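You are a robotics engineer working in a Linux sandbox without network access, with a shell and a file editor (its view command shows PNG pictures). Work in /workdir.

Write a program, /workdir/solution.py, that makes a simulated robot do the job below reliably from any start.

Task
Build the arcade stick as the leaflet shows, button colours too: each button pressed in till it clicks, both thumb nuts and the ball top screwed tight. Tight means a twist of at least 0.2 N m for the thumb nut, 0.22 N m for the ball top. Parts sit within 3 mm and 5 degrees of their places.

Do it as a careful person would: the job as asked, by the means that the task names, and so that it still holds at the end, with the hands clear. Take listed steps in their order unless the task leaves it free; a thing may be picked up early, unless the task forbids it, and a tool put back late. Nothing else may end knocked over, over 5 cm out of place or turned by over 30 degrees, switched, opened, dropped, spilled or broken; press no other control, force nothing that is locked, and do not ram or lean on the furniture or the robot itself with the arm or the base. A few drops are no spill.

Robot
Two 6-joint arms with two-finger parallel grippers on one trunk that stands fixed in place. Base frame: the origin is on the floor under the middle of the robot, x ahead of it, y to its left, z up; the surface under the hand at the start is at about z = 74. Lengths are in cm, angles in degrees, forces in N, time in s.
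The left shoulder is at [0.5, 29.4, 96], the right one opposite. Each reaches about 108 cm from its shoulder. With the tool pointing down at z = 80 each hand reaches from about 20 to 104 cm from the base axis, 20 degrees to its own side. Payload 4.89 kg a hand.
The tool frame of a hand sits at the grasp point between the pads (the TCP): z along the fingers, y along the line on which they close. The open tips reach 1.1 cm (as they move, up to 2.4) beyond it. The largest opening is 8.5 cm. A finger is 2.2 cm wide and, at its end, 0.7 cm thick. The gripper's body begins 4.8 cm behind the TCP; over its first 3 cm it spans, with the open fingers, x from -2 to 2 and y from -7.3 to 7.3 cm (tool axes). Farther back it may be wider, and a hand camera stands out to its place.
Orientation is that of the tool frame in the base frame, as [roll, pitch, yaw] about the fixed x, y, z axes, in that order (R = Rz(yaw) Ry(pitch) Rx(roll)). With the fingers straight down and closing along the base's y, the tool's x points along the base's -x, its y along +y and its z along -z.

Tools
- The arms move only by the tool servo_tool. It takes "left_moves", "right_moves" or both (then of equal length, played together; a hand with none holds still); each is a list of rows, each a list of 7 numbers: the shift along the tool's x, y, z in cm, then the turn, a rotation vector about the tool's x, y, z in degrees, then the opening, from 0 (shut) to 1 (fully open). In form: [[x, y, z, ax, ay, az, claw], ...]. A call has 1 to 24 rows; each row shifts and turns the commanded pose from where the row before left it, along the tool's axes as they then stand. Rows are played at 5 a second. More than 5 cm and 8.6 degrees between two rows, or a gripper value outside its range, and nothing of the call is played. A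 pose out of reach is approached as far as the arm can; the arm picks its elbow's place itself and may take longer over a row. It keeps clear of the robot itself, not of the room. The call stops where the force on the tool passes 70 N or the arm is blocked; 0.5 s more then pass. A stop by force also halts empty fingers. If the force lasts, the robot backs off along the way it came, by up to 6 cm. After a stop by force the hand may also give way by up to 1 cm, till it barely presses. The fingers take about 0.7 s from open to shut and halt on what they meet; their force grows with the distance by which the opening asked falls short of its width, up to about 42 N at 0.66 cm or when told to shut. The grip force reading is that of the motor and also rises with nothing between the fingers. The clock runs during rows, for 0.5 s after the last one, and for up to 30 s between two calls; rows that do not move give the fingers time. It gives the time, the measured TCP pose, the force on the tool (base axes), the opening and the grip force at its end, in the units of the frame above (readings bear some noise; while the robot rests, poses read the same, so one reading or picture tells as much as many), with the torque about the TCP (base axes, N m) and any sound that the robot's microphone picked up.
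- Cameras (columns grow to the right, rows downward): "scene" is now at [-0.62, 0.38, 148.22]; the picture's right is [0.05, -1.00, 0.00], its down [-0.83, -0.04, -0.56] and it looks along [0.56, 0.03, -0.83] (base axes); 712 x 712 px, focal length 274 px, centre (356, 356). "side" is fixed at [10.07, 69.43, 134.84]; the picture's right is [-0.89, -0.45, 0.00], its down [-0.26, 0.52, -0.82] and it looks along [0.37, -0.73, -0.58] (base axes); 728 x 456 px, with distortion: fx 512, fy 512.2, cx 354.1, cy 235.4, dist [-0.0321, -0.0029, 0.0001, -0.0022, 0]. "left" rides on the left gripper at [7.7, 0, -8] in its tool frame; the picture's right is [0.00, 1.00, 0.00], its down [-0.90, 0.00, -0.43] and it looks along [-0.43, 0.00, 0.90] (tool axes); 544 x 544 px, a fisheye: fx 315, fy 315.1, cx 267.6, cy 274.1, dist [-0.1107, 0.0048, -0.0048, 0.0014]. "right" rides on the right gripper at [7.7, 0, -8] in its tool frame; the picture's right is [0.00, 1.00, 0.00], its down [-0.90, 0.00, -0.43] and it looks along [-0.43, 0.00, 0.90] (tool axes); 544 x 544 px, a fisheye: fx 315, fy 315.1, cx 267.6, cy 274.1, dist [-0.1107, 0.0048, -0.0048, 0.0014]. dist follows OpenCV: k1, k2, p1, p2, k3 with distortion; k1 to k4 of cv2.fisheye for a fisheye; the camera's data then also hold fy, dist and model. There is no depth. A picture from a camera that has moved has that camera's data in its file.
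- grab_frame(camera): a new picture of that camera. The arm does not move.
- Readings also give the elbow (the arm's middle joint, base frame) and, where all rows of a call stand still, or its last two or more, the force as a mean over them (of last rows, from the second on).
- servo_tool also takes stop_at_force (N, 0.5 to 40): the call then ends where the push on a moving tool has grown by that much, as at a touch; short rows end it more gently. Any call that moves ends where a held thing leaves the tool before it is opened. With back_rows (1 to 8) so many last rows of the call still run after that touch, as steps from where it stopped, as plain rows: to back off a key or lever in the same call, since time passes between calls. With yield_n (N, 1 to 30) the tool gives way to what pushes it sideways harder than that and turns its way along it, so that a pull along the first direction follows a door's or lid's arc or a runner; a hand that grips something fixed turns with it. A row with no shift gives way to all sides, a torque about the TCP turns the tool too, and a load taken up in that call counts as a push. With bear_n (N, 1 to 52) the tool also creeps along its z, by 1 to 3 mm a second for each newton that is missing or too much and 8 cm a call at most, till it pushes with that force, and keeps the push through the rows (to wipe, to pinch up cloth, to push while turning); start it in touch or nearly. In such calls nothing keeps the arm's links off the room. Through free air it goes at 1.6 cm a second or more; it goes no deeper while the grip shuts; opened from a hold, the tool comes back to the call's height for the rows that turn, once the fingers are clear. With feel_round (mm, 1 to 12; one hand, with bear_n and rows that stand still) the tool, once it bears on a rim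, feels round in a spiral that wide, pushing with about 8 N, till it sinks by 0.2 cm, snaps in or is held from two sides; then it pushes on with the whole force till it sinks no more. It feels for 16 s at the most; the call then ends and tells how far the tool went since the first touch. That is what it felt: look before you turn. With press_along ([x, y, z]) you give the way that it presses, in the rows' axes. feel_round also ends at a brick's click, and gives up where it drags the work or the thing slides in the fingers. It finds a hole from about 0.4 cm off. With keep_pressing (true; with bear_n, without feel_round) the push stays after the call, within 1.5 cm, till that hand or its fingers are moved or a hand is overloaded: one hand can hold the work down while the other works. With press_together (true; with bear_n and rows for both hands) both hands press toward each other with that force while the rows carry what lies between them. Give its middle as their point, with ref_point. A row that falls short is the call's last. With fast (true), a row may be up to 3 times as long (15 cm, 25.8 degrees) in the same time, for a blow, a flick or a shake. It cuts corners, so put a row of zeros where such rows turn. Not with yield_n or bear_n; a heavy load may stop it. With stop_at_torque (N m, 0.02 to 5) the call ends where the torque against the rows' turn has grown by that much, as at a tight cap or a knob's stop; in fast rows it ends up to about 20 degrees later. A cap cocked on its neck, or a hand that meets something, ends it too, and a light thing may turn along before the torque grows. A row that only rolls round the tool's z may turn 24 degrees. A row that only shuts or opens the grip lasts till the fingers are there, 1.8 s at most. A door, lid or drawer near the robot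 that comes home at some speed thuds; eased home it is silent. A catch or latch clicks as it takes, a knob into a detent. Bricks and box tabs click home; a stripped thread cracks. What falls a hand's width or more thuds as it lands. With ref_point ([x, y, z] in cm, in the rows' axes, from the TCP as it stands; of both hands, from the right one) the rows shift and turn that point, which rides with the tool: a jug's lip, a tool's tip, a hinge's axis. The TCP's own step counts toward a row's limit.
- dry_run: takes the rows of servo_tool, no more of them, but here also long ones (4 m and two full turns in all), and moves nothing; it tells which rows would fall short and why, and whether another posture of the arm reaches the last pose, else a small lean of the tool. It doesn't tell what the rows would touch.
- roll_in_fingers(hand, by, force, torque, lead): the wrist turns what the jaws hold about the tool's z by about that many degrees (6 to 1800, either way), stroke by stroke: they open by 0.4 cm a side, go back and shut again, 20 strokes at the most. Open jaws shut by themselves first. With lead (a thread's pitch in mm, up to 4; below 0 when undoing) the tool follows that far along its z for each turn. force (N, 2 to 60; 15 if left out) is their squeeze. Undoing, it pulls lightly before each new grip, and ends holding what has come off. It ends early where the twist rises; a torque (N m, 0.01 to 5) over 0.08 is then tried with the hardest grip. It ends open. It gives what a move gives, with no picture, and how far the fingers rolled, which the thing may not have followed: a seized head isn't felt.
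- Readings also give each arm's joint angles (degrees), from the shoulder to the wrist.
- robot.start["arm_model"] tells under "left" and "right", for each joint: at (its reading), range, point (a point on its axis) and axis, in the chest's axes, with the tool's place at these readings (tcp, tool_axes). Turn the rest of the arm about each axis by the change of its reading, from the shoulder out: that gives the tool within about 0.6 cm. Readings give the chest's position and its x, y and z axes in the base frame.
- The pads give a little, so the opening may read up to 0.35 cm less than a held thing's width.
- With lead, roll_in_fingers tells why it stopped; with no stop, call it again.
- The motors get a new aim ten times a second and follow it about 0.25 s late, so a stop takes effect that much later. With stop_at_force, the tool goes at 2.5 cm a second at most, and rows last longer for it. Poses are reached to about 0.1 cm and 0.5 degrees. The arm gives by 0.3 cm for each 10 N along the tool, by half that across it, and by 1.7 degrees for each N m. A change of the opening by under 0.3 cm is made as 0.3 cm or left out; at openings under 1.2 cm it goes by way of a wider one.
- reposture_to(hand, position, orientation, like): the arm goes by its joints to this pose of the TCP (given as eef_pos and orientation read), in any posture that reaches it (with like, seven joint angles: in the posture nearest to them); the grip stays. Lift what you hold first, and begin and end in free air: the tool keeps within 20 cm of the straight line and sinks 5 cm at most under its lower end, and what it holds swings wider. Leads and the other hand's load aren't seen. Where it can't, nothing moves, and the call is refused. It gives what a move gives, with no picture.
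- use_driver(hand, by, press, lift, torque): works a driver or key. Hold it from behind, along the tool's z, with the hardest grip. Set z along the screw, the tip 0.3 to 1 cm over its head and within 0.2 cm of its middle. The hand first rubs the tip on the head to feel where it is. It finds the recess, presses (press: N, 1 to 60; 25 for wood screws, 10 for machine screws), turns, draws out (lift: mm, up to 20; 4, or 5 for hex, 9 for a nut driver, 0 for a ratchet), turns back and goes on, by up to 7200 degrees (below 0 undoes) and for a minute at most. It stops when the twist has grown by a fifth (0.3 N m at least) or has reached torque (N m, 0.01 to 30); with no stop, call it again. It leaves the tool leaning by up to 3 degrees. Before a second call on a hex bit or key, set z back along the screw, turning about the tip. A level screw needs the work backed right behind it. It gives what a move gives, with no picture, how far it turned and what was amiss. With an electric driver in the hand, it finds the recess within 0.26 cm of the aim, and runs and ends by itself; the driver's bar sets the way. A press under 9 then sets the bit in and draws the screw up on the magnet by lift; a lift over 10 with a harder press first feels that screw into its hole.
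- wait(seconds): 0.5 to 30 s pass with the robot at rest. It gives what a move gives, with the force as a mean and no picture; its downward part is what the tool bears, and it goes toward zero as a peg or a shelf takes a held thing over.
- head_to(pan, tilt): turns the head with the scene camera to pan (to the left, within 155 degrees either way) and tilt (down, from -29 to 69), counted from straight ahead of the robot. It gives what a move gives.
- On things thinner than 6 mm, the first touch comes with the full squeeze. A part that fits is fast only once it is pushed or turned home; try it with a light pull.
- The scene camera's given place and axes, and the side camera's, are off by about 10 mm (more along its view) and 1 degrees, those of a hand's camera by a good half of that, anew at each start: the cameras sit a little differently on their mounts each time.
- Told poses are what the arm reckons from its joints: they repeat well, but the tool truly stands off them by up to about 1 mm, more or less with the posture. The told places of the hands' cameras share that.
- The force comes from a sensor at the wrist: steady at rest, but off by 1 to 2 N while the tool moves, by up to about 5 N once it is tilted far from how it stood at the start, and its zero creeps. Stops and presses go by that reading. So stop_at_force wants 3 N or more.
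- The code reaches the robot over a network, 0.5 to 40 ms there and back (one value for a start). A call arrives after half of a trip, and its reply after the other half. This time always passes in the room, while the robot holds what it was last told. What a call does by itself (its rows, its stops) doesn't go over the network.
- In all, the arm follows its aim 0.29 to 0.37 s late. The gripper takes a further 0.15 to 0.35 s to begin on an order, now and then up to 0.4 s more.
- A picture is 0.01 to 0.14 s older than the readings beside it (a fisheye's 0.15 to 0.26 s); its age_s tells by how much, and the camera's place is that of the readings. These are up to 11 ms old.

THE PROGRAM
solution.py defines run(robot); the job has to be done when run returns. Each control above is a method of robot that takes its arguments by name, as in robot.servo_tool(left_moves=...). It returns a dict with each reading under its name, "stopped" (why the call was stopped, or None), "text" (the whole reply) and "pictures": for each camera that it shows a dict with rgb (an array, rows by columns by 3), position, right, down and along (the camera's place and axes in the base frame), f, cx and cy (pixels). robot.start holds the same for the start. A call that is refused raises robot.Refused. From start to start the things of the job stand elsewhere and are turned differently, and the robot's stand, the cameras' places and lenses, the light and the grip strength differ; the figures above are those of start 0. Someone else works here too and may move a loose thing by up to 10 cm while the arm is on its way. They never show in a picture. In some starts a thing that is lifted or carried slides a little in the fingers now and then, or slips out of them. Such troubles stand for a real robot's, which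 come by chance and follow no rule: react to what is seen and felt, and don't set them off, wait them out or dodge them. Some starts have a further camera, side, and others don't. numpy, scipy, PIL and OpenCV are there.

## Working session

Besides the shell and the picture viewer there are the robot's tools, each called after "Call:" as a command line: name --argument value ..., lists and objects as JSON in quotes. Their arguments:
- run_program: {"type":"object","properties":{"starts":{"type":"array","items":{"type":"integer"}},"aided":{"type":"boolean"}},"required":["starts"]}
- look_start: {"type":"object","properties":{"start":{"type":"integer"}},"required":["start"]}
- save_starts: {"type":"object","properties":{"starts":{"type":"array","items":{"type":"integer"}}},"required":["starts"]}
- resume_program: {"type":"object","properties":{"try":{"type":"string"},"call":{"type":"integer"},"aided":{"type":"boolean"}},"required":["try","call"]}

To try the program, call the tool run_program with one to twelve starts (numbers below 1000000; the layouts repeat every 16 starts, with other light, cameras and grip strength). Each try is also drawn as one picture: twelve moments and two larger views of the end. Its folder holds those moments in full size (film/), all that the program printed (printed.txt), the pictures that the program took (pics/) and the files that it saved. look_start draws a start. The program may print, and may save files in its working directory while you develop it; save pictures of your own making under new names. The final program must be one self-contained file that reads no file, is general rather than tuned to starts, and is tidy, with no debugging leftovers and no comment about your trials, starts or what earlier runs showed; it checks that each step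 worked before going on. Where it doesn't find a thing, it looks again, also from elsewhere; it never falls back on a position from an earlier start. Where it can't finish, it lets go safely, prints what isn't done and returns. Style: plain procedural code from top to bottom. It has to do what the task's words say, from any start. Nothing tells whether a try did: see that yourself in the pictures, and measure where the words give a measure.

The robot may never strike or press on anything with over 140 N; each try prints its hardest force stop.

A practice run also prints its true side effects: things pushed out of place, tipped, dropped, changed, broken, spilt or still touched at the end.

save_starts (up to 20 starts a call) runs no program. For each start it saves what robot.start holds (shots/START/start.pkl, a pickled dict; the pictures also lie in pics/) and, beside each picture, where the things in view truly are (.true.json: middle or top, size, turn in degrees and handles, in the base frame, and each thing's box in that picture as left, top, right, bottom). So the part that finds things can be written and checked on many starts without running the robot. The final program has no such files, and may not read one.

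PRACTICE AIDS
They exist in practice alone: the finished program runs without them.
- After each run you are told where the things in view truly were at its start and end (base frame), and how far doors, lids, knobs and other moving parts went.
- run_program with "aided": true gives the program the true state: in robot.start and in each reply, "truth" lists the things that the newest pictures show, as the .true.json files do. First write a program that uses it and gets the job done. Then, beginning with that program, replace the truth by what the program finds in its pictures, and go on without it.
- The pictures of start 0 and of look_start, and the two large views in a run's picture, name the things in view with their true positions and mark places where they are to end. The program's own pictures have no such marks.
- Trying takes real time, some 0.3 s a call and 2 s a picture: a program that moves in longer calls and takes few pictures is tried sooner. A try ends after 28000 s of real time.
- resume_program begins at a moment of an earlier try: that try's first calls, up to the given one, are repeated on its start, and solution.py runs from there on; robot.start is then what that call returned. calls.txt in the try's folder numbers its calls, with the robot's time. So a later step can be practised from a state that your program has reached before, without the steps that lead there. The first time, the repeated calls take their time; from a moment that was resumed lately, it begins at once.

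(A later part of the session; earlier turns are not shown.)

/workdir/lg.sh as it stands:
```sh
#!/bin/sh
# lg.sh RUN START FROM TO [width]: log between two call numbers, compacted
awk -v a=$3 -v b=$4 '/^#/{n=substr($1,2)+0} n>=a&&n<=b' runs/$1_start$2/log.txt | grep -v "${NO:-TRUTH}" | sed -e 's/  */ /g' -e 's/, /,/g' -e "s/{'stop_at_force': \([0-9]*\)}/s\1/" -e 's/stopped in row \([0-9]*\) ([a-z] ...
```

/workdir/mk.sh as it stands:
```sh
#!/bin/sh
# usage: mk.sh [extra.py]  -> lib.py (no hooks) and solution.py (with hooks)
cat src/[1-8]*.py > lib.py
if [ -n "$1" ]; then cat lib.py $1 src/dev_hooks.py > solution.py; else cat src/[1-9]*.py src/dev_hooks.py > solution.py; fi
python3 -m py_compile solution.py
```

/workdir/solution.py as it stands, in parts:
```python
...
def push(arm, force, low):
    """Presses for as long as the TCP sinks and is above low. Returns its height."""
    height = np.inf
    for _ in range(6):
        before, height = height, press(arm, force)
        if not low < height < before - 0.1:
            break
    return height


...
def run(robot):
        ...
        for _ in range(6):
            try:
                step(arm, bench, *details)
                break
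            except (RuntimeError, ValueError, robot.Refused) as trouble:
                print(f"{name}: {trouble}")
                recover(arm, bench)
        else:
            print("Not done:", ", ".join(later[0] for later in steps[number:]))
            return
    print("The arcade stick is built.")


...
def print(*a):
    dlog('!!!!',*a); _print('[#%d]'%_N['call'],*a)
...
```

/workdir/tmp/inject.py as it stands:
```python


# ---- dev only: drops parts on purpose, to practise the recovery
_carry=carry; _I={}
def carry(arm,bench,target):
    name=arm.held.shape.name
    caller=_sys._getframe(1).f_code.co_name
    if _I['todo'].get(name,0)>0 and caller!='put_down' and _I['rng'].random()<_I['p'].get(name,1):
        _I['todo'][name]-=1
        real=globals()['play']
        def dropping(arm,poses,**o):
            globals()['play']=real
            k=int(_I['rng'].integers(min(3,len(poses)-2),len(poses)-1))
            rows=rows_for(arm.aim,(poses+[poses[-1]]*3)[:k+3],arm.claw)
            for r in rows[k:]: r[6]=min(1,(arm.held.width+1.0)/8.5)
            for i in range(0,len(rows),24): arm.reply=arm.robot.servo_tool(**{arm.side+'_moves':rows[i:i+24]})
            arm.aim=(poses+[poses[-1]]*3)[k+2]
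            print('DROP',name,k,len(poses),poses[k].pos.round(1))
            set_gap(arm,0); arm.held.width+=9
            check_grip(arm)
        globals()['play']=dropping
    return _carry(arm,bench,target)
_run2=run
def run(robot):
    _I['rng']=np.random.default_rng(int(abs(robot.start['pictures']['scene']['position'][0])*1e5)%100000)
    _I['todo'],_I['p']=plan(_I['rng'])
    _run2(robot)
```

```bash
cd /workdir; NO=XX ./lg.sh 031 158 6 85 170 | grep "recog\|choose\|TRUTH\|put_down\|work_spot\|screw_on<"
```

```text
 = recognise <find_round want yellow near [44.6 20.6]: None 2.9s
 = recognise <find_round want yellow near [39. 15.4]: yellow thumb nut [39.24,15.71,75.26] rv[-0.0,178.3,-0.9] sup 0.82 n172 tilt 178 1.6s
 = choose_grip <stand_up [39.24,15.71,77.11] rv[0.0,180.0,0.0] gap 4.0 room 1.81 cost 1.3
 TRUTH thumb nut [39.3,15.8,75.3] y180 t180
 = work_spot <stand_up (array([33.45538875,15.99462859,74.61438263]),np.float64(90.02459242776797)) 1.0s
 TRUTH thumb nut [33.3,16.1,76.8] y-90 t180
#22 277 R feel_down<put_down<stand_up s3 [33.33,16.0,77.16] y-90 g 2.48 37.4 TOUCH11
 TRUTH thumb nut [33.4,16.1,75.3] y-90 t180
#23 279 R set_gap<release<put_down [33.33,16.0,77.16] y-90 g 4.0 0.1 
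#24 280 R move<release<put_down [33.28,15.96,86.64] y-90 g 4.0 0.1 
 = recognise <find_round want yellow near [33.2 15.9]: yellow thumb nut [33.33,16.12,75.23] rv[-0.0,179.0,-0.2] sup 0.86 n180 tilt 179 2.0s
 = choose_grip <stand_up [33.34,15.16,77.35] rv[-110.4,110.4,29.6] gap 4.0 room 2.09 cost 0.4
 = work_spot <stand_up (array([33.45538875,15.99462859,74.61438263]),np.float64(90.02459242776797)) 1.1s
 TRUTH thumb nut [33.5,17.9,80.2] y-91 t150
 TRUTH thumb nut [33.5,16.0,77.4] y-105 t91
#37 306 R feel_down<put_down<stand_up s3 [33.53,17.98,76.9] [179.7,-58.9,-89.9] F [3.5,0.3,2.2] Tz -0.43 g 2.48 37.7 TOUCH10
 TRUTH thumb nut [33.5,16.0,75.9] y-106 t91
#38 307 R set_gap<release<put_down [33.53,17.98,76.9] [179.7,-58.9,-89.9] F [3.6,0.9,1.5] Tz -0.45 g 3.96 0.0 
 TRUTH thumb nut [33.9,16.0,75.8] y-1 t90
#39 309 R move<release<put_down [33.57,17.96,86.63] [179.7,-58.9,-89.9] F [2.8,0.7,0.9] Tz -0.37 g 4.0 0.0 
 = recognise <find_round want yellow near [33.9 16. ]: yellow thumb nut [33.89,16.01,75.91] rv[67.8,67.0,-70.9] sup 0.66 n126 tilt 87 1.8s
 = choose_grip <stand_up [33.88,15.05,77.57] rv[-109.8,110.9,29.4] gap 4.0 room 1.81 cost 0.0
 = work_spot <stand_up (array([33.45538875,15.99462859,74.61438263]),np.float64(90.02459242776797)) 1.1s
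 TRUTH thumb nut [33.5,17.6,80.4] y57 t60
 TRUTH thumb nut [33.5,16.0,76.8] y72 t3
#52 335 R feel_down<put_down<stand_up s3 [33.47,17.59,76.86] [179.8,-57.3,-89.9] F [2.9,0.9,2.3] Tz -0.41 g 2.6 37.9 TOUCH9
 TRUTH thumb nut [33.5,16.0,75.7] y72 t3
#53 336 R set_gap<release<put_down [33.47,17.59,76.86] [179.8,-57.3,-89.9] F [2.9,0.8,1.1] Tz -0.38 g 3.96 0.1 
 TRUTH thumb nut [33.5,16.2,75.3] y72 t0
#54 338 R move<release<put_down [33.48,17.6,86.63] [179.8,-57.3,-89.9] F [2.9,0.7,1.4] Tz -0.38 g 3.96 0.1 
 = recognise <find_round want yellow near [33.4 16.1]: yellow thumb nut [33.4,16.19,75.29] rv[-0.0,0.0,0.0] sup 0.85 n157 tilt 0 2.0s
 = choose_grip <fetch_round [33.4,16.19,77.44] rv[76.1,-163.1,-0.0] gap 4.0 room 2.88 cost 0.0
 TRUTH thumb nut [33.4,16.2,75.3] y72 t0
 TRUTH thumb nut [44.7,20.8,82.6] y22 t1
#66 pic 11 line_up<screw_on<mount_nut
 TRUTH thumb nut [44.8,20.9,81.8] y22 t0
 TRUTH thumb nut [44.8,20.9,81.4] y22 t0
 TRUTH lever unit [50.4,17.5,79.3] y-90 t0; thumb nut [44.6,20.7,81.0] y22 t0; thumb nut [28.0,7.8,75.0] y56 t41
#75 375 R press<screw_on<mount_nut {'bear_n': 6,'press_along': [0.001745328365898309,0.0034906460986588498,0.9999923845803573]} [44.54,20.72,83.15] [-179.7,0.6,179.5] F [
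#76 443 R screw_on<mount_nut {'by': 1800,'force': 15,'torque': 0.28,'lead': 1.0} [44.56,20.7,82.97] y80 g 3.93 0.1 fingers rolled: 1000.0 | strokes: 7
 TRUTH thumb nut [44.6,20.7,80.7] y109 t0; thumb nut [28.0,7.8,75.0] y56 t40
#80 512 R screw_on<mount_nut {'by': 1800,'force': 15,'torque': 0.28,'lead': 1.0} [44.59,20.69,82.2] [-179.4,-0.1,80.4] g 3.76 0.1 fingers rolled: 900.0 | strokes: 6
 TRUTH thumb nut [44.6,20.7,80.4] y-65 t0
#84 554 R screw_on<mount_nut {'by': 1800,'force': 15,'torque': 0.28,'lead': 1.0} [44.64,20.68,82.48] y170 g 3.8 0.1 fingers rolled: 302.0 | strokes: 4 | stopped: the twis
 TRUTH thumb nut [44.6,20.7,80.4] y-9 t0
```

```bash
cd /workdir; cat > tmp/plan3.py <<'E'
def plan(rng):
    todo={'thumb nut':2,'small button':2,'button':4,'sleeve':1,'washer':1,'ball top':1}
    return todo,{'thumb nut':.5,'small button':.4,'button':.35,'sleeve':.7,'washer':.7,'ball top':.7}
E
cat > tmp/mkinj.sh <<'E'
./mk.sh; python3 - <<'P'
s=open('solution.py').read()
a='''            print("Not done:", ", ".join(later[0] for later in steps[number:]))
            return
'''
assert a in s
s=s.replace(a,'''            print("Not done:", name)
            if number<6: return
''').replace("for _ in range(6):\n            try:","for _ in range(4):\n            try:")
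open('solution.py','w').write(s)
P
cat tmp/inject.py $1 >> solution.py; python3 -m py_compile solution.py
E
sh tmp/mkinj.sh tmp/plan3.py; grep -n "range(4)" solution.py
```

```text
1622:    for attempt in range(4):
1653:        for _ in range(4):
```

Call:
run_program --starts '[163,164,165,168,170,173,174,176]' --aided true

```text
start 163: the program ran to its end; ended at 1576 s after 869 calls; force stops 0; side effects: none; picture: runs/032_start163/film.png
truly, at the start (base frame, cm): encoder board middle [30.0, 3.5, 75.2], turned -90.0 degrees; lever unit middle [25.9, 14.8, 78.6], turned -172.0 degrees; top panel middle [41.5, 30.5, 76.6], turned 0.0 degrees; shaft sleeve middle [23.7, 1.8, 76.2], turned 135.0 degrees; dust washer middle [34.2, -26.5, 75.7], turned -90.0 degrees; thumb nut middle [29.7, -7.7, 75.3], turned -89.0 degrees; thumb nut middle [34.9, 1.9, 75.3], turned 10.0 degrees; ball top middle [24.6, -13.4, 76.3], turned -144.0 degrees; blue arcade button middle [40.1, -20.1, 76.0], turned -9.0 degrees; blue arcade button middle [28.3, -29.6, 76.0], turned 6.0 degrees; red arcade button middle [52.8, -13.5, 76.0], turned -90.0 degrees; red arcade button middle [24.5, -4.2, 76.0], turned -89.0 degrees; yellow arcade button middle [60.0, -26.7, 75.4], turned 12.0 degrees; yellow arcade button middle [40.4, -13.5, 76.0], turned -90.0 degrees; green arcade button middle [46.9, -23.0, 76.0], turned -130.0 degrees; green arcade button middle [52.8, -20.0, 76.0], turned -90.0 degrees
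truly, at the end (base frame, cm): encoder board middle [46.2, 1.0, 76.4], turned -89.0 degrees; lever unit middle [45.6, 12.5, 79.3], turned -179.0 degrees; top panel middle [46.1, 5.0, 79.5], turned -90.0 degrees; shaft sleeve middle [45.5, 12.5, 80.8], turned 32.0 degrees; dust washer middle [37.3, -9.3, 74.7], turned -88.0 degrees; thumb nut middle [52.5, -5.7, 80.4], turned -156.0 degrees; thumb nut middle [39.7, 15.7, 80.4], turned -24.0 degrees; ball top middle [26.5, 16.1, 76.3], turned -111.0 degrees; blue arcade button middle [46.1, 6.8, 79.1], turned -28.0 degrees; blue arcade button middle [42.2, 6.7, 79.1], turned 45.0 degrees; red arcade button middle [43.6, 3.0, 79.3], turned -121.0 degrees; red arcade button middle [47.5, 3.0, 79.1], turned -134.0 degrees; yellow arcade button middle [43.6, -0.8, 79.1], turned 10.0 degrees; yellow arcade button middle [47.5, -0.8, 79.1], turned -136.0 degrees; green arcade button middle [42.9, -4.7, 79.1], turned -136.0 degrees; green arcade button middle [46.8, -4.6, 79.1], turned -98.0 degrees
[#147] DROP thumb nut 5 12 [36.8  7.4 85.3]
[#148] thumb nut: the thumb nut slipped out of the fingers
[#463] DROP button 12 15 [43.4  2.9 85.5]
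[#464] red button: the button slipped out of the fingers
[#480] red button: a finger met something beside the button
[#496] red button: a finger met something beside the button
[#512] red button: a finger met something beside the button
[#514] Not done: red button
[#652] DROP sleeve 10 16 [38.2  8.9 89.1]
[#653] shaft sleeve: the sleeve slipped out of the fingers
[#701] DROP washer 9 22 [ 38.2 -12.6  87.2]
[#702] dust washer: the washer slipped out of the fingers
[#723] dust washer: the washer slipped out of the fingers
[#740] dust washer: the fingers did not shut on the washer
[#758] dust washer: the washer slipped out of the fingers
[#760] Not done: dust washer
[#782] DROP ball top 14 19 [42.   8.1 88. ]
[#783] ball top: the ball top slipped out of the fingers
[#806] ball top: a finger met something beside the ball top
[#833] ball top: the ball top slipped out of the fingers
[#866] ball top: the ball top slipped out of the fingers
[#868] Not done: ball top
[#869] The arcade stick is built.
[#869] cpu 112 s, real 2440 s

start 164: the program ran to its end; ended at 1967 s after 960 calls; force stops 0; side effects: none; picture: runs/032_start164/film.png
truly, at the start (base frame, cm): encoder board middle [40.0, 3.5, 75.2], turned -90.0 degrees; lever unit middle [43.5, 11.8, 78.6], turned -9.0 degrees; top panel middle [51.5, 30.5, 76.6], turned 0.0 degrees; shaft sleeve middle [35.7, -0.8, 76.2], turned -177.0 degrees; dust washer middle [44.2, -26.5, 75.7], turned -90.0 degrees; thumb nut middle [45.1, -0.3, 75.3], turned -160.0 degrees; thumb nut middle [32.9, -5.5, 75.0], turned -67.0 degrees; ball top middle [34.0, -21.3, 76.3], turned -63.0 degrees; blue arcade button middle [56.6, -20.0, 76.0], turned -90.0 degrees; blue arcade button middle [50.4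, -26.5, 76.0], turned -90.0 degrees; red arcade button middle [64.8, -12.0, 76.0], turned 148.0 degrees; red arcade button middle [50.4, -20.0, 76.0], turned -90.0 degrees; yellow arcade button middle [63.7, -32.2, 76.0], turned -14.0 degrees; yellow arcade button middle [50.4, -13.5, 76.0], turned -90.0 degrees; green arcade button middle [56.6, -26.5, 76.0], turned -90.0 degrees; green arcade button middle [34.7, -15.4, 76.0], turned 162.0 degrees
truly, at the end (base frame, cm): encoder board middle [56.0, 1.0, 76.4], turned -90.0 degrees; lever unit middle [55.5, 12.5, 79.3], turned 1.0 degrees; top panel middle [56.0, 5.0, 79.5], turned -90.0 degrees; shaft sleeve middle [55.5, 12.5, 80.8], turned 114.0 degrees; dust washer middle [55.5, 12.5, 79.8], turned -90.0 degrees; thumb nut middle [49.7, 15.8, 80.4], turned -102.0 degrees; thumb nut middle [62.3, -5.8, 80.4], turned -55.0 degrees; ball top middle [55.5, 12.5, 84.0], turned 15.0 degrees; blue arcade button middle [52.2, 6.8, 79.1], turned -142.0 degrees; blue arcade button middle [56.1, 6.8, 79.1], turned -89.0 degrees; red arcade button middle [57.4, 3.1, 80.3], turned 151.0 degrees; red arcade button middle [53.5, 3.0, 79.1], turned -98.0 degrees; yellow arcade button middle [53.5, -0.8, 79.1], turned -53.0 degrees; yellow arcade button middle [57.4, -0.8, 79.1], turned -137.0 degrees; green arcade button middle [52.7, -4.6, 79.1], turned 172.0 degrees; green arcade button middle [56.6, -4.6, 79.1], turned 141.0 degrees
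[#68] encoder board: the case is not where it was
[#174] DROP thumb nut 6 13 [47.4  7.7 85.1]
[#175] thumb nut: the thumb nut slipped out of the fingers
[#285] DROP thumb nut 14 16 [62.4 -5.8 84.7]
[#286] thumb nut: the thumb nut slipped out of the fingers
[#319] DROP small button 15 19 [60.2  5.8 85.1]
[#320] white button: the small button slipped out of the fingers
[#340] DROP small button 5 7 [61.8  8.  85. ]
[#341] white button: the small button slipped out of the fingers
[#486] DROP button 12 19 [56.   3.7 88.6]
[#487] blue button: the button slipped out of the fingers
[#531] DROP button 9 14 [57.6  2.7 86.3]
[#532] red button: the button slipped out of the fingers
[#548] red button: a finger met something beside the button
[#564] red button: a finger met something beside the button
[#580] red button: a finger met something beside the button
[#582] Not done: red button
[#638] DROP button 6 10 [52.   6.7 85.7]
[#639] blue button: the button slipped out of the fingers
[#725] DROP button 9 16 [ 53.7 -10.1  85.7]
[#726] green button: the button slipped out of the fingers
[#852] DROP sleeve 10 15 [50.5  9.1 88.9]
[#853] shaft sleeve: the sleeve slipped out of the fingers
[#960] The arcade stick is built.
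[#960] cpu 154 s, real 2970 s

start 165: the program ran to its end; ended at 2267 s after 1377 calls; force stops 0; side effects: none; picture: runs/032_start165/film.png
truly, at the start (base frame, cm): encoder board middle [48.0, 7.0, 75.2], turned -93.0 degrees; lever unit middle [50.0, 19.5, 78.6], turned -90.0 degrees; top panel middle [61.5, 35.5, 76.6], turned 0.0 degrees; shaft sleeve middle [54.7, 10.4, 76.2], turned 63.0 degrees; dust washer middle [54.2, -21.5, 75.7], turned -90.0 degrees; thumb nut middle [49.1, -1.0, 75.3], turned 57.0 degrees; thumb nut middle [42.6, 4.6, 74.8], turned -88.0 degrees; ball top middle [44.7, -14.8, 76.3], turned 122.0 degrees; blue arcade button middle [66.6, -15.0, 76.0], turned -90.0 degrees; blue arcade button middle [47.7, -25.5, 76.0], turned 140.0 degrees; red arcade button middle [70.1, -5.9, 76.0], turned -178.0 degrees; red arcade button middle [52.1, -14.6, 76.0], turned 103.0 degrees; yellow arcade button middle [82.2, -22.5, 75.4], turned 136.0 degrees; yellow arcade button middle [60.4, -8.5, 76.0], turned -90.0 degrees; green arcade button middle [66.6, -21.5, 76.0], turned -90.0 degrees; green arcade button middle [76.1, -12.0, 76.0], turned 103.0 degrees
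truly, at the end (base frame, cm): encoder board middle [66.0, 6.1, 76.4], turned -90.0 degrees; lever unit middle [65.5, 17.5, 79.3], turned -90.0 degrees; top panel middle [66.0, 10.1, 79.5], turned -90.0 degrees; shaft sleeve middle [60.0, 13.8, 81.3], turned 55.0 degrees; dust washer middle [65.6, 17.6, 79.8], turned -100.0 degrees; thumb nut middle [72.3, -0.8, 80.4], turned 4.0 degrees; thumb nut middle [59.7, 20.9, 80.4], turned -150.0 degrees; ball top middle [65.5, 17.5, 84.1], turned -11.0 degrees; blue arcade button middle [66.0, 11.9, 79.1], turned -99.0 degrees; blue arcade button middle [62.1, 11.9, 79.1], turned 138.0 degrees; red arcade button middle [67.4, 8.1, 79.1], turned 99.0 degrees; red arcade button middle [63.5, 8.1, 79.1], turned 74.0 degrees; yellow arcade button middle [63.4, 4.3, 79.1], turned 135.0 degrees; yellow arcade button middle [67.3, 4.3, 79.1], turned -134.0 degrees; green arcade button middle [62.6, 0.5, 79.1], turned -99.0 degrees; green arcade button middle [66.5, 0.5, 79.1], turned 96.0 degrees
[#245] DROP small button 8 17 [61.   0.1 85.7]
[#246] black button: the small button slipped out of the fingers
[#440] DROP button 3 16 [ 52.1 -14.7  85.8]
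[#441] red button: the button slipped out of the fingers
[#459] DROP button 14 16 [63.4  8.1 85.3]
[#460] red button: the button slipped out of the fingers
[#481] DROP button 16 19 [63.3  4.3 85.5]
[#482] yellow button: the button slipped out of the fingers
[#502] DROP button 5 15 [ 65.5 -16.   85.8]
[#503] green button: the button slipped out of the fingers
[#635] DROP sleeve 6 13 [59.  13.2 89.2]
[#636] shaft sleeve: the sleeve slipped out of the fingers
[#841] shaft sleeve: no black sleeve was found
[#1039] shaft sleeve: no black sleeve was found
[#1243] shaft sleeve: no black sleeve was found
[#1243] Not done: shaft sleeve
[#1292] DROP ball top 6 20 [47.9 -9.9 88.1]
[#1293] ball top: the ball top slipped out of the fingers
[#1377] The arcade stick is built.
[#1377] cpu 240 s, real 3532 s

start 168: the program ran to its end; ended at 3379 s after 2039 calls; force stops 2, the hardest at 70 N; side effects: none; picture: runs/032_start168/film.png
truly, at the start (base frame, cm): encoder board middle [30.3, 7.1, 75.2], turned 96.0 degrees; lever unit middle [25.6, 22.2, 78.6], turned -33.0 degrees; top panel middle [41.5, 35.5, 76.6], turned 0.0 degrees; shaft sleeve middle [58.2, -0.1, 74.6], turned -100.0 degrees; dust washer middle [34.2, -21.5, 75.7], turned -90.0 degrees; thumb nut middle [40.5, -5.6, 75.3], turned -41.0 degrees; thumb nut middle [29.0, -0.3, 75.3], turned -161.0 degrees; ball top middle [24.7, -12.3, 76.3], turned 135.0 degrees; blue arcade button middle [46.6, -15.0, 76.0], turned -90.0 degrees; blue arcade button middle [23.7, -21.8, 76.0], turned 103.0 degrees; red arcade button middle [40.8, -11.3, 76.0], turned 101.0 degrees; red arcade button middle [40.8, -16.4, 76.0], turned -176.0 degrees; yellow arcade button middle [55.4, -21.6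, 76.0], turned 145.0 degrees; yellow arcade button middle [22.5, 7.2, 75.8], turned 95.0 degrees; green arcade button middle [46.6, -21.5, 76.0], turned -90.0 degrees; green arcade button middle [57.5, -15.4, 75.8], turned 165.0 degrees
truly, at the end (base frame, cm): encoder board middle [46.0, 6.0, 76.4], turned -91.0 degrees; lever unit middle [45.6, 17.5, 79.3], turned 0.0 degrees; top panel middle [46.0, 10.0, 79.5], turned -91.0 degrees; shaft sleeve middle [43.8, 18.2, 81.3], turned 47.0 degrees; dust washer middle [35.8, -14.7, 74.7], turned -89.0 degrees; thumb nut middle [39.8, 20.8, 80.4], turned -155.0 degrees; thumb nut middle [52.2, -0.8, 80.4], turned 84.0 degrees; ball top middle [30.0, 18.2, 76.3], turned 175.0 degrees; blue arcade button middle [28.3, 4.2, 78.9], turned -10.0 degrees; blue arcade button middle [46.0, 11.8, 79.1], turned 119.0 degrees; red arcade button middle [47.4, 8.0, 79.1], turned 76.0 degrees; red arcade button middle [30.2, 10.2, 76.0], turned 39.0 degrees; yellow arcade button middle [43.4, 4.3, 79.1], turned 135.0 degrees; yellow arcade button middle [47.3, 4.2, 79.1], turned 105.0 degrees; green arcade button middle [43.4, 8.1, 79.1], turned 169.0 degrees; green arcade button middle [28.3, 4.0, 76.0], turned -80.0 degrees
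-0.1 85.8]
[#841] red button: the button slipped out of the fingers
[#865] DROP button 12 15 [47.2  8.1 85.5]
[#866] red button: the button slipped out of the fingers
[#910] yellow button: the button did not go in
[#925] DROP button 11 14 [47.3  4.3 85.8]
[#926] yellow button: the button slipped out of the fingers
[#942] yellow button: a finger met something beside the button
[#1002] green button: the fingers did not shut on the button
[#1020] DROP button 12 16 [46.4  0.5 86.4]
[#1021] green button: the button slipped out of the fingers
[#1056] green button: the button did not go in
[#1081] green button: the button did not go in
[#1085] Not done: green button
[#1106] blue button: the button did not go in
[#1131] blue button: the button did not click in
[#1279] blue button: no blue button was found
[#1389] blue button: no blue button was found
[#1389] Not done: blue button
[#1409] red button: the hand did not get to its place
[#1410] While clearing the hand: the button slipped out of the fingers
[#1472] red button: the button did not go in
[#1497] red button: the button did not go in
[#1522] red button: the button did not go in
[#1526] Not done: red button
[#1557] green button: a finger met something beside the button
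[#1574] green button: a finger met something beside the button
[#1592] green button: the fingers did not shut on the button
[#1610] green button: the fingers did not shut on the button
[#1612] Not done: green button
[#1676] shaft sleeve: the hand was stopped on its way
[#1678] While clearing the hand: the hand was stopped on its way
[#1680] While clearing the hand: the hand did not get to its place
[#1699] DROP sleeve 14 18 [44.  17.1 88.9]
[#1700] shaft sleeve: the sleeve slipped out of the fingers
[#1741] shaft sleeve: the fingers did not shut on the sleeve
[#1756] shaft sleeve: a finger met something beside the sleeve
[#1758] Not done: shaft sleeve
[#1774] DROP washer 6 22 [ 35.7 -15.9  87.1]
[#1775] dust washer: the washer slipped out of the fingers
[#1806] dust washer: the washer did not go in
[#1836] dust washer: the washer did not go in
[#1866] dust washer: the washer did not go in
[#1870] Not done: dust washer
[#1894] DROP ball top 17 20 [45.2 17.2 87.9]
[#1895] ball top: the ball top slipped out of the fingers
[#1964] ball top: the ball top did not go in
[#1999] ball top: the ball top did not go in
[#2034] ball top: the ball top did not go in
[#2038] Not done: ball top
[#2039] The arcade stick is built.
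[#2039] cpu 353 s, real 5287 s

start 170: the program ran to its end; ended at 1875 s after 1269 calls; force stops 0; side effects: none; picture: runs/032_start170/film.png
truly, at the start (base frame, cm): encoder board middle [30.0, 8.5, 75.2], turned -90.0 degrees; lever unit middle [26.1, 17.5, 78.6], turned -31.0 degrees; top panel middle [41.5, 35.5, 76.6], turned 0.0 degrees; shaft sleeve middle [25.8, 8.2, 76.2], turned -32.0 degrees; dust washer middle [34.2, -21.5, 75.7], turned -90.0 degrees; thumb nut middle [22.6, -4.8, 74.9], turned -149.0 degrees; thumb nut middle [27.8, -4.2, 75.3], turned -123.0 degrees; ball top middle [28.0, -15.0, 76.6], turned -90.0 degrees; blue arcade button middle [46.6, -15.0, 76.0], turned -90.0 degrees; blue arcade button middle [46.9, -29.6, 76.0], turned 13.0 degrees; red arcade button middle [51.7, -9.2, 76.0], turned -47.0 degrees; red arcade button middle [40.4, -15.0, 76.0], turned -90.0 degrees; yellow arcade button middle [62.1, -20.1, 75.4], turned -180.0 degrees; yellow arcade button middle [40.4, -8.5, 76.0], turned -90.0 degrees; green arcade button middle [46.6, -21.5, 76.0], turned -90.0 degrees; green arcade button middle [52.8, -15.0, 76.0], turned -90.0 degrees
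truly, at the end (base frame, cm): encoder board middle [46.0, 6.1, 76.4], turned -90.0 degrees; lever unit middle [45.6, 17.6, 79.3], turned 0.0 degrees; top panel middle [46.0, 10.0, 79.5], turned -90.0 degrees; shaft sleeve middle [45.6, 17.6, 80.8], turned -104.0 degrees; dust washer middle [45.5, 17.6, 79.8], turned -108.0 degrees; thumb nut middle [39.8, 20.8, 80.4], turned 101.0 degrees; thumb nut middle [46.0, -3.7, 75.5], turned -147.0 degrees; ball top middle [29.9, 18.1, 76.3], turned 171.0 degrees; blue arcade button middle [46.1, 11.8, 79.1], turned -111.0 degrees; blue arcade button middle [42.2, 11.8, 79.1], turned -150.0 degrees; red arcade button middle [43.5, 8.0, 79.1], turned -100.0 degrees; red arcade button middle [47.4, 8.0, 79.1], turned -137.0 degrees; yellow arcade button middle [43.5, 4.2, 79.1], turned 171.0 degrees; yellow arcade button middle [47.4, 4.2, 79.1], turned -137.0 degrees; green arcade button middle [46.6, 0.4, 79.1], turned -98.0 degrees; green arcade button middle [42.7, 0.4, 79.1], turned -111.0 degrees
[#151] thumb nut: the fingers did not shut on the thumb nut
[#180] thumb nut: the fingers did not shut on the thumb nut
[#254] DROP thumb nut 9 15 [47.5 -3.  85.2]
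[#255] thumb nut: the thumb nut slipped out of the fingers
[#275] thumb nut: a finger met something beside the thumb nut
[#285] thumb nut: a finger met something beside the thumb nut
[#295] thumb nut: a finger met something beside the thumb nut
[#297] Not done: thumb nut
[#308] DROP small button 9 15 [45.9  7.  85.1]
[#309] white button: the small button slipped out of the fingers
[#343] DROP small button 6 9 [51.5 12.8 85.1]
[#344] white button: the small button slipped out of the fingers
[#602] DROP button 12 16 [46.5  0.4 86.2]
[#603] green button: the button slipped out of the fingers
[#625] DROP button 16 22 [42.5  8.9 85.8]
[#626] blue button: the button slipped out of the fingers
[#664] DROP button 7 9 [42.1 11.8 85.2]
[#665] blue button: the button slipped out of the fingers
[#708] DROP button 3 16 [30.  18.3 85.8]
[#709] blue button: the button slipped out of the fingers
[#956] DROP sleeve 6 15 [30.7 10.6 89.2]
[#957] shaft sleeve: the sleeve slipped out of the fingers
[#1004] DROP washer 20 22 [45.4 17.5 86.7]
[#1005] dust washer: the washer slipped out of the fingers
[#1020] dust washer: the fingers did not shut on the washer
[#1037] dust washer: the fingers did not shut on the washer
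[#1054] dust washer: the fingers did not shut on the washer
[#1056] Not done: dust washer
[#1078] DROP ball top 6 20 [ 30.7 -10.   88.1]
[#1079] ball top: the ball top slipped out of the fingers
[#1198] ball top: the ball top would not stand up
[#1229] ball top: the ball top did not go in
[#1264] ball top: the ball top did not go in
[#1268] Not done: ball top
[#1269] The arcade stick is built.
[#1269] cpu 190 s, real 2788 s

start 173: the program ran to its end; ended at 1859 s after 1226 calls; force stops 0; side effects: arc ball is still touched; picture: runs/032_start173/film.png
truly, at the start (base frame, cm): encoder board middle [30.0, 8.5, 75.2], turned -90.0 degrees; lever unit middle [32.9, 17.5, 78.6], turned -173.0 degrees; top panel middle [41.5, 35.5, 76.6], turned 0.0 degrees; shaft sleeve middle [42.5, -4.4, 76.2], turned -175.0 degrees; dust washer middle [34.2, -21.5, 75.7], turned -90.0 degrees; thumb nut middle [35.0, 1.1, 75.3], turned -110.0 degrees; thumb nut middle [39.3, -9.6, 75.3], turned -80.0 degrees; ball top middle [23.7, 6.9, 76.3], turned -14.0 degrees; blue arcade button middle [49.5, -15.4, 76.0], turned -60.0 degrees; blue arcade button middle [26.1, -24.8, 76.0], turned -131.0 degrees; red arcade button middle [52.8, -8.5, 76.0], turned -90.0 degrees; red arcade button middle [25.0, -8.1, 76.0], turned -8.0 degrees; yellow arcade button middle [52.4, -29.4, 76.0], turned 147.0 degrees; yellow arcade button middle [34.4, -5.1, 76.0], turned 176.0 degrees; green arcade button middle [46.6, -21.5, 76.0], turned -90.0 degrees; green arcade button middle [57.7, -16.6, 75.7], turned 1.0 degrees
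truly, at the end (base frame, cm): encoder board middle [46.0, 6.0, 76.4], turned -90.0 degrees; lever unit middle [45.5, 17.6, 79.3], turned 180.0 degrees; top panel middle [46.0, 10.0, 79.5], turned -90.0 degrees; shaft sleeve middle [45.4, 17.6, 80.8], turned 95.0 degrees; dust washer middle [43.8, 14.0, 80.3], turned -74.0 degrees; thumb nut middle [52.2, -0.8, 80.4], turned -136.0 degrees; thumb nut middle [39.7, 20.9, 80.4], turned -141.0 degrees; ball top middle [17.7, 8.3, 75.0], turned 180.0 degrees; blue arcade button middle [46.0, 11.8, 79.1], turned -81.0 degrees; blue arcade button middle [42.1, 11.9, 79.1], turned -152.0 degrees; red arcade button middle [43.5, 8.1, 79.1], turned -47.0 degrees; red arcade button middle [47.4, 8.0, 79.1], turned -46.0 degrees; yellow arcade button middle [43.4, 4.3, 79.1], turned 166.0 degrees; yellow arcade button middle [47.3, 4.2, 79.1], turned 134.0 degrees; green arcade button middle [42.6, 0.5, 79.1], turned -116.0 degrees; green arcade button middle [46.5, 0.4, 79.1], turned 1.0 degrees
[#310] DROP small button 5 17 [34.9 15.4 85.7]
[#311] white button: the small button slipped out of the fingers
[#520] DROP button 4 15 [31.5 17.4 85.8]
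[#521] blue button: the button slipped out of the fingers
[#539] DROP button 8 12 [41.7 12.  85.8]
[#540] blue button: the button slipped out of the fingers
[#608] DROP button 14 20 [44.2  1.5 85.8]
[#609] yellow button: the button slipped out of the fingers
[#676] DROP button 6 16 [ 45.1 -13.2  85.8]
[#677] green button: the button slipped out of the fingers
[#840] DROP washer 17 22 [44.6 14.8 87.2]
[#841] dust washer: the washer slipped out of the fingers
[#861] dust washer: the fingers did not shut on the washer
[#877] dust washer: the fingers did not shut on the washer
[#893] dust washer: the fingers did not shut on the washer
[#895] Not done: dust washer
[#919] DROP ball top 4 16 [23.7  6.9 88.1]
[#920] ball top: the ball top slipped out of the fingers
[#1025] ball top: no red ball top was found
[#1125] ball top: no red ball top was found
[#1225] ball top: no red ball top was found
[#1225] Not done: ball top
[#1226] The arcade stick is built.
[#1226] cpu 153 s, real 2845 s

start 174: the program ran to its end; ended at 3182 s after 2157 calls; force stops 0; side effects: none; picture: runs/032_start174/film.png
truly, at the start (base frame, cm): encoder board middle [35.0, 8.5, 75.2], turned -90.0 degrees; lever unit middle [35.0, 19.5, 78.6], turned -90.0 degrees; top panel middle [46.5, 35.5, 76.6], turned 0.0 degrees; shaft sleeve middle [30.2, -14.8, 76.2], turned 129.0 degrees; dust washer middle [39.2, -21.5, 75.7], turned -90.0 degrees; thumb nut middle [39.5, 8.7, 75.3], turned -7.0 degrees; thumb nut middle [28.0, 7.8, 75.1], turned 56.0 degrees; ball top middle [29.5, -1.5, 76.3], turned 68.0 degrees; blue arcade button middle [51.6, -15.0, 76.0], turned -90.0 degrees; blue arcade button middle [30.2, -24.5, 76.0], turned 125.0 degrees; red arcade button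 middle [57.6, -6.0, 76.0], turned 2.0 degrees; red arcade button middle [57.5, -14.1, 76.0], turned 12.0 degrees; yellow arcade button middle [56.2, -29.3, 76.0], turned -26.0 degrees; yellow arcade button middle [39.4, -2.7, 76.0], turned -34.0 degrees; green arcade button middle [51.6, -21.5, 76.0], turned -90.0 degrees; green arcade button middle [38.2, -8.7, 76.0], turned 85.0 degrees
truly, at the end (base frame, cm): encoder board middle [51.1, 6.1, 76.4], turned -89.0 degrees; lever unit middle [50.5, 17.5, 79.3], turned -89.0 degrees; top panel middle [51.0, 10.0, 79.5], turned -90.0 degrees; shaft sleeve middle [49.5, 14.1, 80.3], turned 168.0 degrees; dust washer middle [50.6, 17.5, 79.8], turned -93.0 degrees; thumb nut middle [57.4, -0.8, 80.4], turned -35.0 degrees; thumb nut middle [44.6, 20.8, 80.4], turned 81.0 degrees; ball top middle [50.5, 17.5, 84.1], turned 31.0 degrees; blue arcade button middle [47.1, 11.8, 79.1], turned -110.0 degrees; blue arcade button middle [40.8, -6.1, 76.0], turned 105.0 degrees; red arcade button middle [48.5, 8.0, 79.1], turned -79.0 degrees; red arcade button middle [52.4, 8.0, 79.1], turned -13.0 degrees; yellow arcade button middle [48.5, 4.2, 79.1], turned -80.0 degrees; yellow arcade button middle [52.4, 4.2, 79.1], turned 9.0 degrees; green arcade button middle [47.7, 0.4, 79.1], turned -130.0 degrees; green arcade button middle [51.6, 0.4, 79.1], turned 56.0 degrees
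[#167] DROP thumb nut 6 12 [42.6 16.  85.2]
[#168] thumb nut: the thumb nut slipped out of the fingers
[#244] DROP thumb nut 6 15 [38.6  9.  85.2]
[#245] thumb nut: the thumb nut slipped out of the fingers
[#464] DROP button 8 24 [ 36.2 -14.1  88.7]
[#465] blue button: the button slipped out of the fingers
[#481] DROP button 7 20 [41.1 -5.8 88.7]
[#482] blue button: the button slipped out of the fingers
[#502] blue button: a finger met something beside the button
[#513] blue button: a finger met something beside the button
[#515] Not done: blue button
[#546] yellow button: a finger met something beside the button
[#557] yellow button: a finger met something beside the button
[#568] yellow button: a finger met something beside the button
[#603] DROP button 6 16 [ 51.7 -13.2  86.4]
[#604] green button: the button slipped out of the fingers
[#865] DROP sleeve 17 21 [50.3 17.2 89.2]
[#866] shaft sleeve: the sleeve slipped out of the fingers
[#1071] shaft sleeve: no black sleeve was found
[#1274] shaft sleeve: no black sleeve was found
[#1482] shaft sleeve: no black sleeve was found
[#1482] Not done: shaft sleeve
[#1498] DROP washer 20 23 [50.4 17.5 86.7]
[#1499] dust washer: the washer slipped out of the fingers
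[#1704] dust washer: no black washer was found
[#1907] dust washer: no black washer was found
[#2112] dust washer: no black washer was found
[#2112] Not done: dust washer
[#2157] The arcade stick is built.
[#2157] cpu 454 s, real 4760 s

start 176: the program ran to its end; ended at 3627 s after 2565 calls; force stops 0; side effects: none; picture: runs/032_start176/film.png
truly, at the start (base frame, cm): encoder board middle [40.0, 3.5, 75.2], turned -90.0 degrees; lever unit middle [34.6, 13.3, 78.6], turned -5.0 degrees; top panel middle [51.5, 30.5, 76.6], turned 0.0 degrees; shaft sleeve middle [44.1, -3.2, 76.2], turned 37.0 degrees; dust washer middle [44.2, -26.5, 75.7], turned -90.0 degrees; thumb nut middle [43.8, -20.5, 75.3], turned -55.0 degrees; thumb nut middle [36.4, -7.7, 75.3], turned -123.0 degrees; ball top middle [35.3, -17.8, 76.3], turned -64.0 degrees; blue arcade button middle [56.6, -20.0, 76.0], turned -90.0 degrees; blue arcade button middle [47.3, -31.7, 76.0], turned 79.0 degrees; red arcade button middle [62.8, -13.5, 76.0], turned -90.0 degrees; red arcade button middle [50.4, -20.0, 76.0], turned -90.0 degrees; yellow arcade button middle [72.2, -23.4, 75.4], turned -12.0 degrees; yellow arcade button middle [48.1, -12.9, 76.0], turned -173.0 degrees; green arcade button middle [56.6, -26.5, 76.0], turned -90.0 degrees; green arcade button middle [62.8, -20.0, 76.0], turned -90.0 degrees
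truly, at the end (base frame, cm): encoder board middle [56.0, 1.1, 76.4], turned -90.0 degrees; lever unit middle [55.5, 12.6, 79.3], turned 0.0 degrees; top panel middle [56.0, 5.0, 79.5], turned -90.0 degrees; shaft sleeve middle [55.5, 12.6, 80.8], turned -6.0 degrees; dust washer middle [53.3, -0.6, 79.8], turned -90.0 degrees; thumb nut middle [49.7, 15.9, 80.4], turned -118.0 degrees; thumb nut middle [62.3, -5.8, 80.4], turned 55.0 degrees; ball top middle [35.4, -16.1, 76.3], turned -47.0 degrees; blue arcade button middle [52.1, 6.9, 79.1], turned -99.0 degrees; blue arcade button middle [56.0, 6.8, 79.1], turned 171.0 degrees; red arcade button middle [53.5, 3.0, 79.1], turned -136.0 degrees; red arcade button middle [57.5, 3.0, 80.3], turned 61.0 degrees; yellow arcade button middle [38.5, 3.2, 76.0], turned -99.0 degrees; yellow arcade button middle [38.6, 3.3, 78.9], turned -82.0 degrees; green arcade button middle [52.6, -4.5, 79.1], turned -89.0 degrees; green arcade button middle [56.5, -4.6, 79.1], turned -101.0 degrees
nut did not get tight
[#236] DROP thumb nut 12 14 [49.8 15.8 85. ]
[#237] thumb nut: the thumb nut slipped out of the fingers
[#374] DROP small button 11 15 [61.6  4.5 86.3]
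[#375] black button: the small button slipped out of the fingers
[#393] black button: the fingers did not shut on the small button
[#411] black button: the fingers did not shut on the small button
[#429] black button: the fingers did not shut on the small button
[#431] Not done: black button
[#442] DROP small button 10 16 [56.3  3.2 85.7]
[#443] white button: the small button slipped out of the fingers
[#601] white button: no white small button was found
[#727] white button: no white small button was found
[#863] white button: no white small button was found
[#863] Not done: white button
[#875] DROP button 21 23 [56.   6.8 85.2]
[#876] blue button: the button slipped out of the fingers
[#895] red button: the fingers did not shut on the button
[#923] red button: the button did not click in
[#965] red button: the button did not click in
[#997] DROP button 12 14 [57.3  3.  85.3]
[#998] red button: the button slipped out of the fingers
[#1000] Not done: red button
[#1011] DROP button 7 12 [54.2 -4.8 85.2]
[#1012] yellow button: the button slipped out of the fingers
[#1037] DROP button 6 17 [ 67.1 -15.8  86.4]
[#1038] yellow button: the button slipped out of the fingers
[#1093] yellow button: the button did not go in
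[#1118] yellow button: the button did not go in
[#1122] Not done: yellow button
[#1355] yellow button: no yellow button was found
[#1498] yellow button: no yellow button was found
[#1636] yellow button: no yellow button was found
[#1779] yellow button: no yellow button was found
[#1779] Not done: yellow button
[#1859] DROP sleeve 8 15 [50.6  5.8 89.2]
[#1860] shaft sleeve: the sleeve slipped out of the fingers
[#2065] shaft sleeve: no black sleeve was found
[#2173] DROP washer 14 22 [52.3  1.4 87.2]
[#2174] dust washer: the washer slipped out of the fingers
[#2198] dust washer: the fingers did not shut on the washer
[#2214] dust washer: the fingers did not shut on the washer
[#2421] dust washer: no black washer was found
[#2421] Not done: dust washer
[#2444] DROP ball top 4 20 [ 35.4 -17.8  88.1]
[#2445] ball top: the ball top slipped out of the fingers
[#2484] ball top: the ball top did not go in
[#2522] ball top: the ball top did not go in
[#2560] ball top: the ball top did not go in
[#2564] Not done: ball top
[#2565] The arcade stick is built.
[#2565] cpu 487 s, real 5391 s
```

```bash
cd /workdir && ./mk.sh && wc -l src/*.py && ls runs | tail -20
```

```text
  126 src/10_base.py
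  184 src/20_motion.py
  212 src/30_camera.py
   97 src/35_flat.py
   47 src/40_blobs.py
  148 src/45_round.py
  260 src/50_bench.py
  240 src/60_handle.py
  300 src/70_steps.py
   49 src/90_run.py
   94 src/dev_hooks.py
 1757 total
029_start151
029_start152
029_start153
029_start154
029_start155
029_start156
029_start157
029_start158
029_start159
029_start162
030_start158
031_start158
032_start163
032_start164
032_start165
032_start168
032_start170
032_start173
032_start174
032_start176
```

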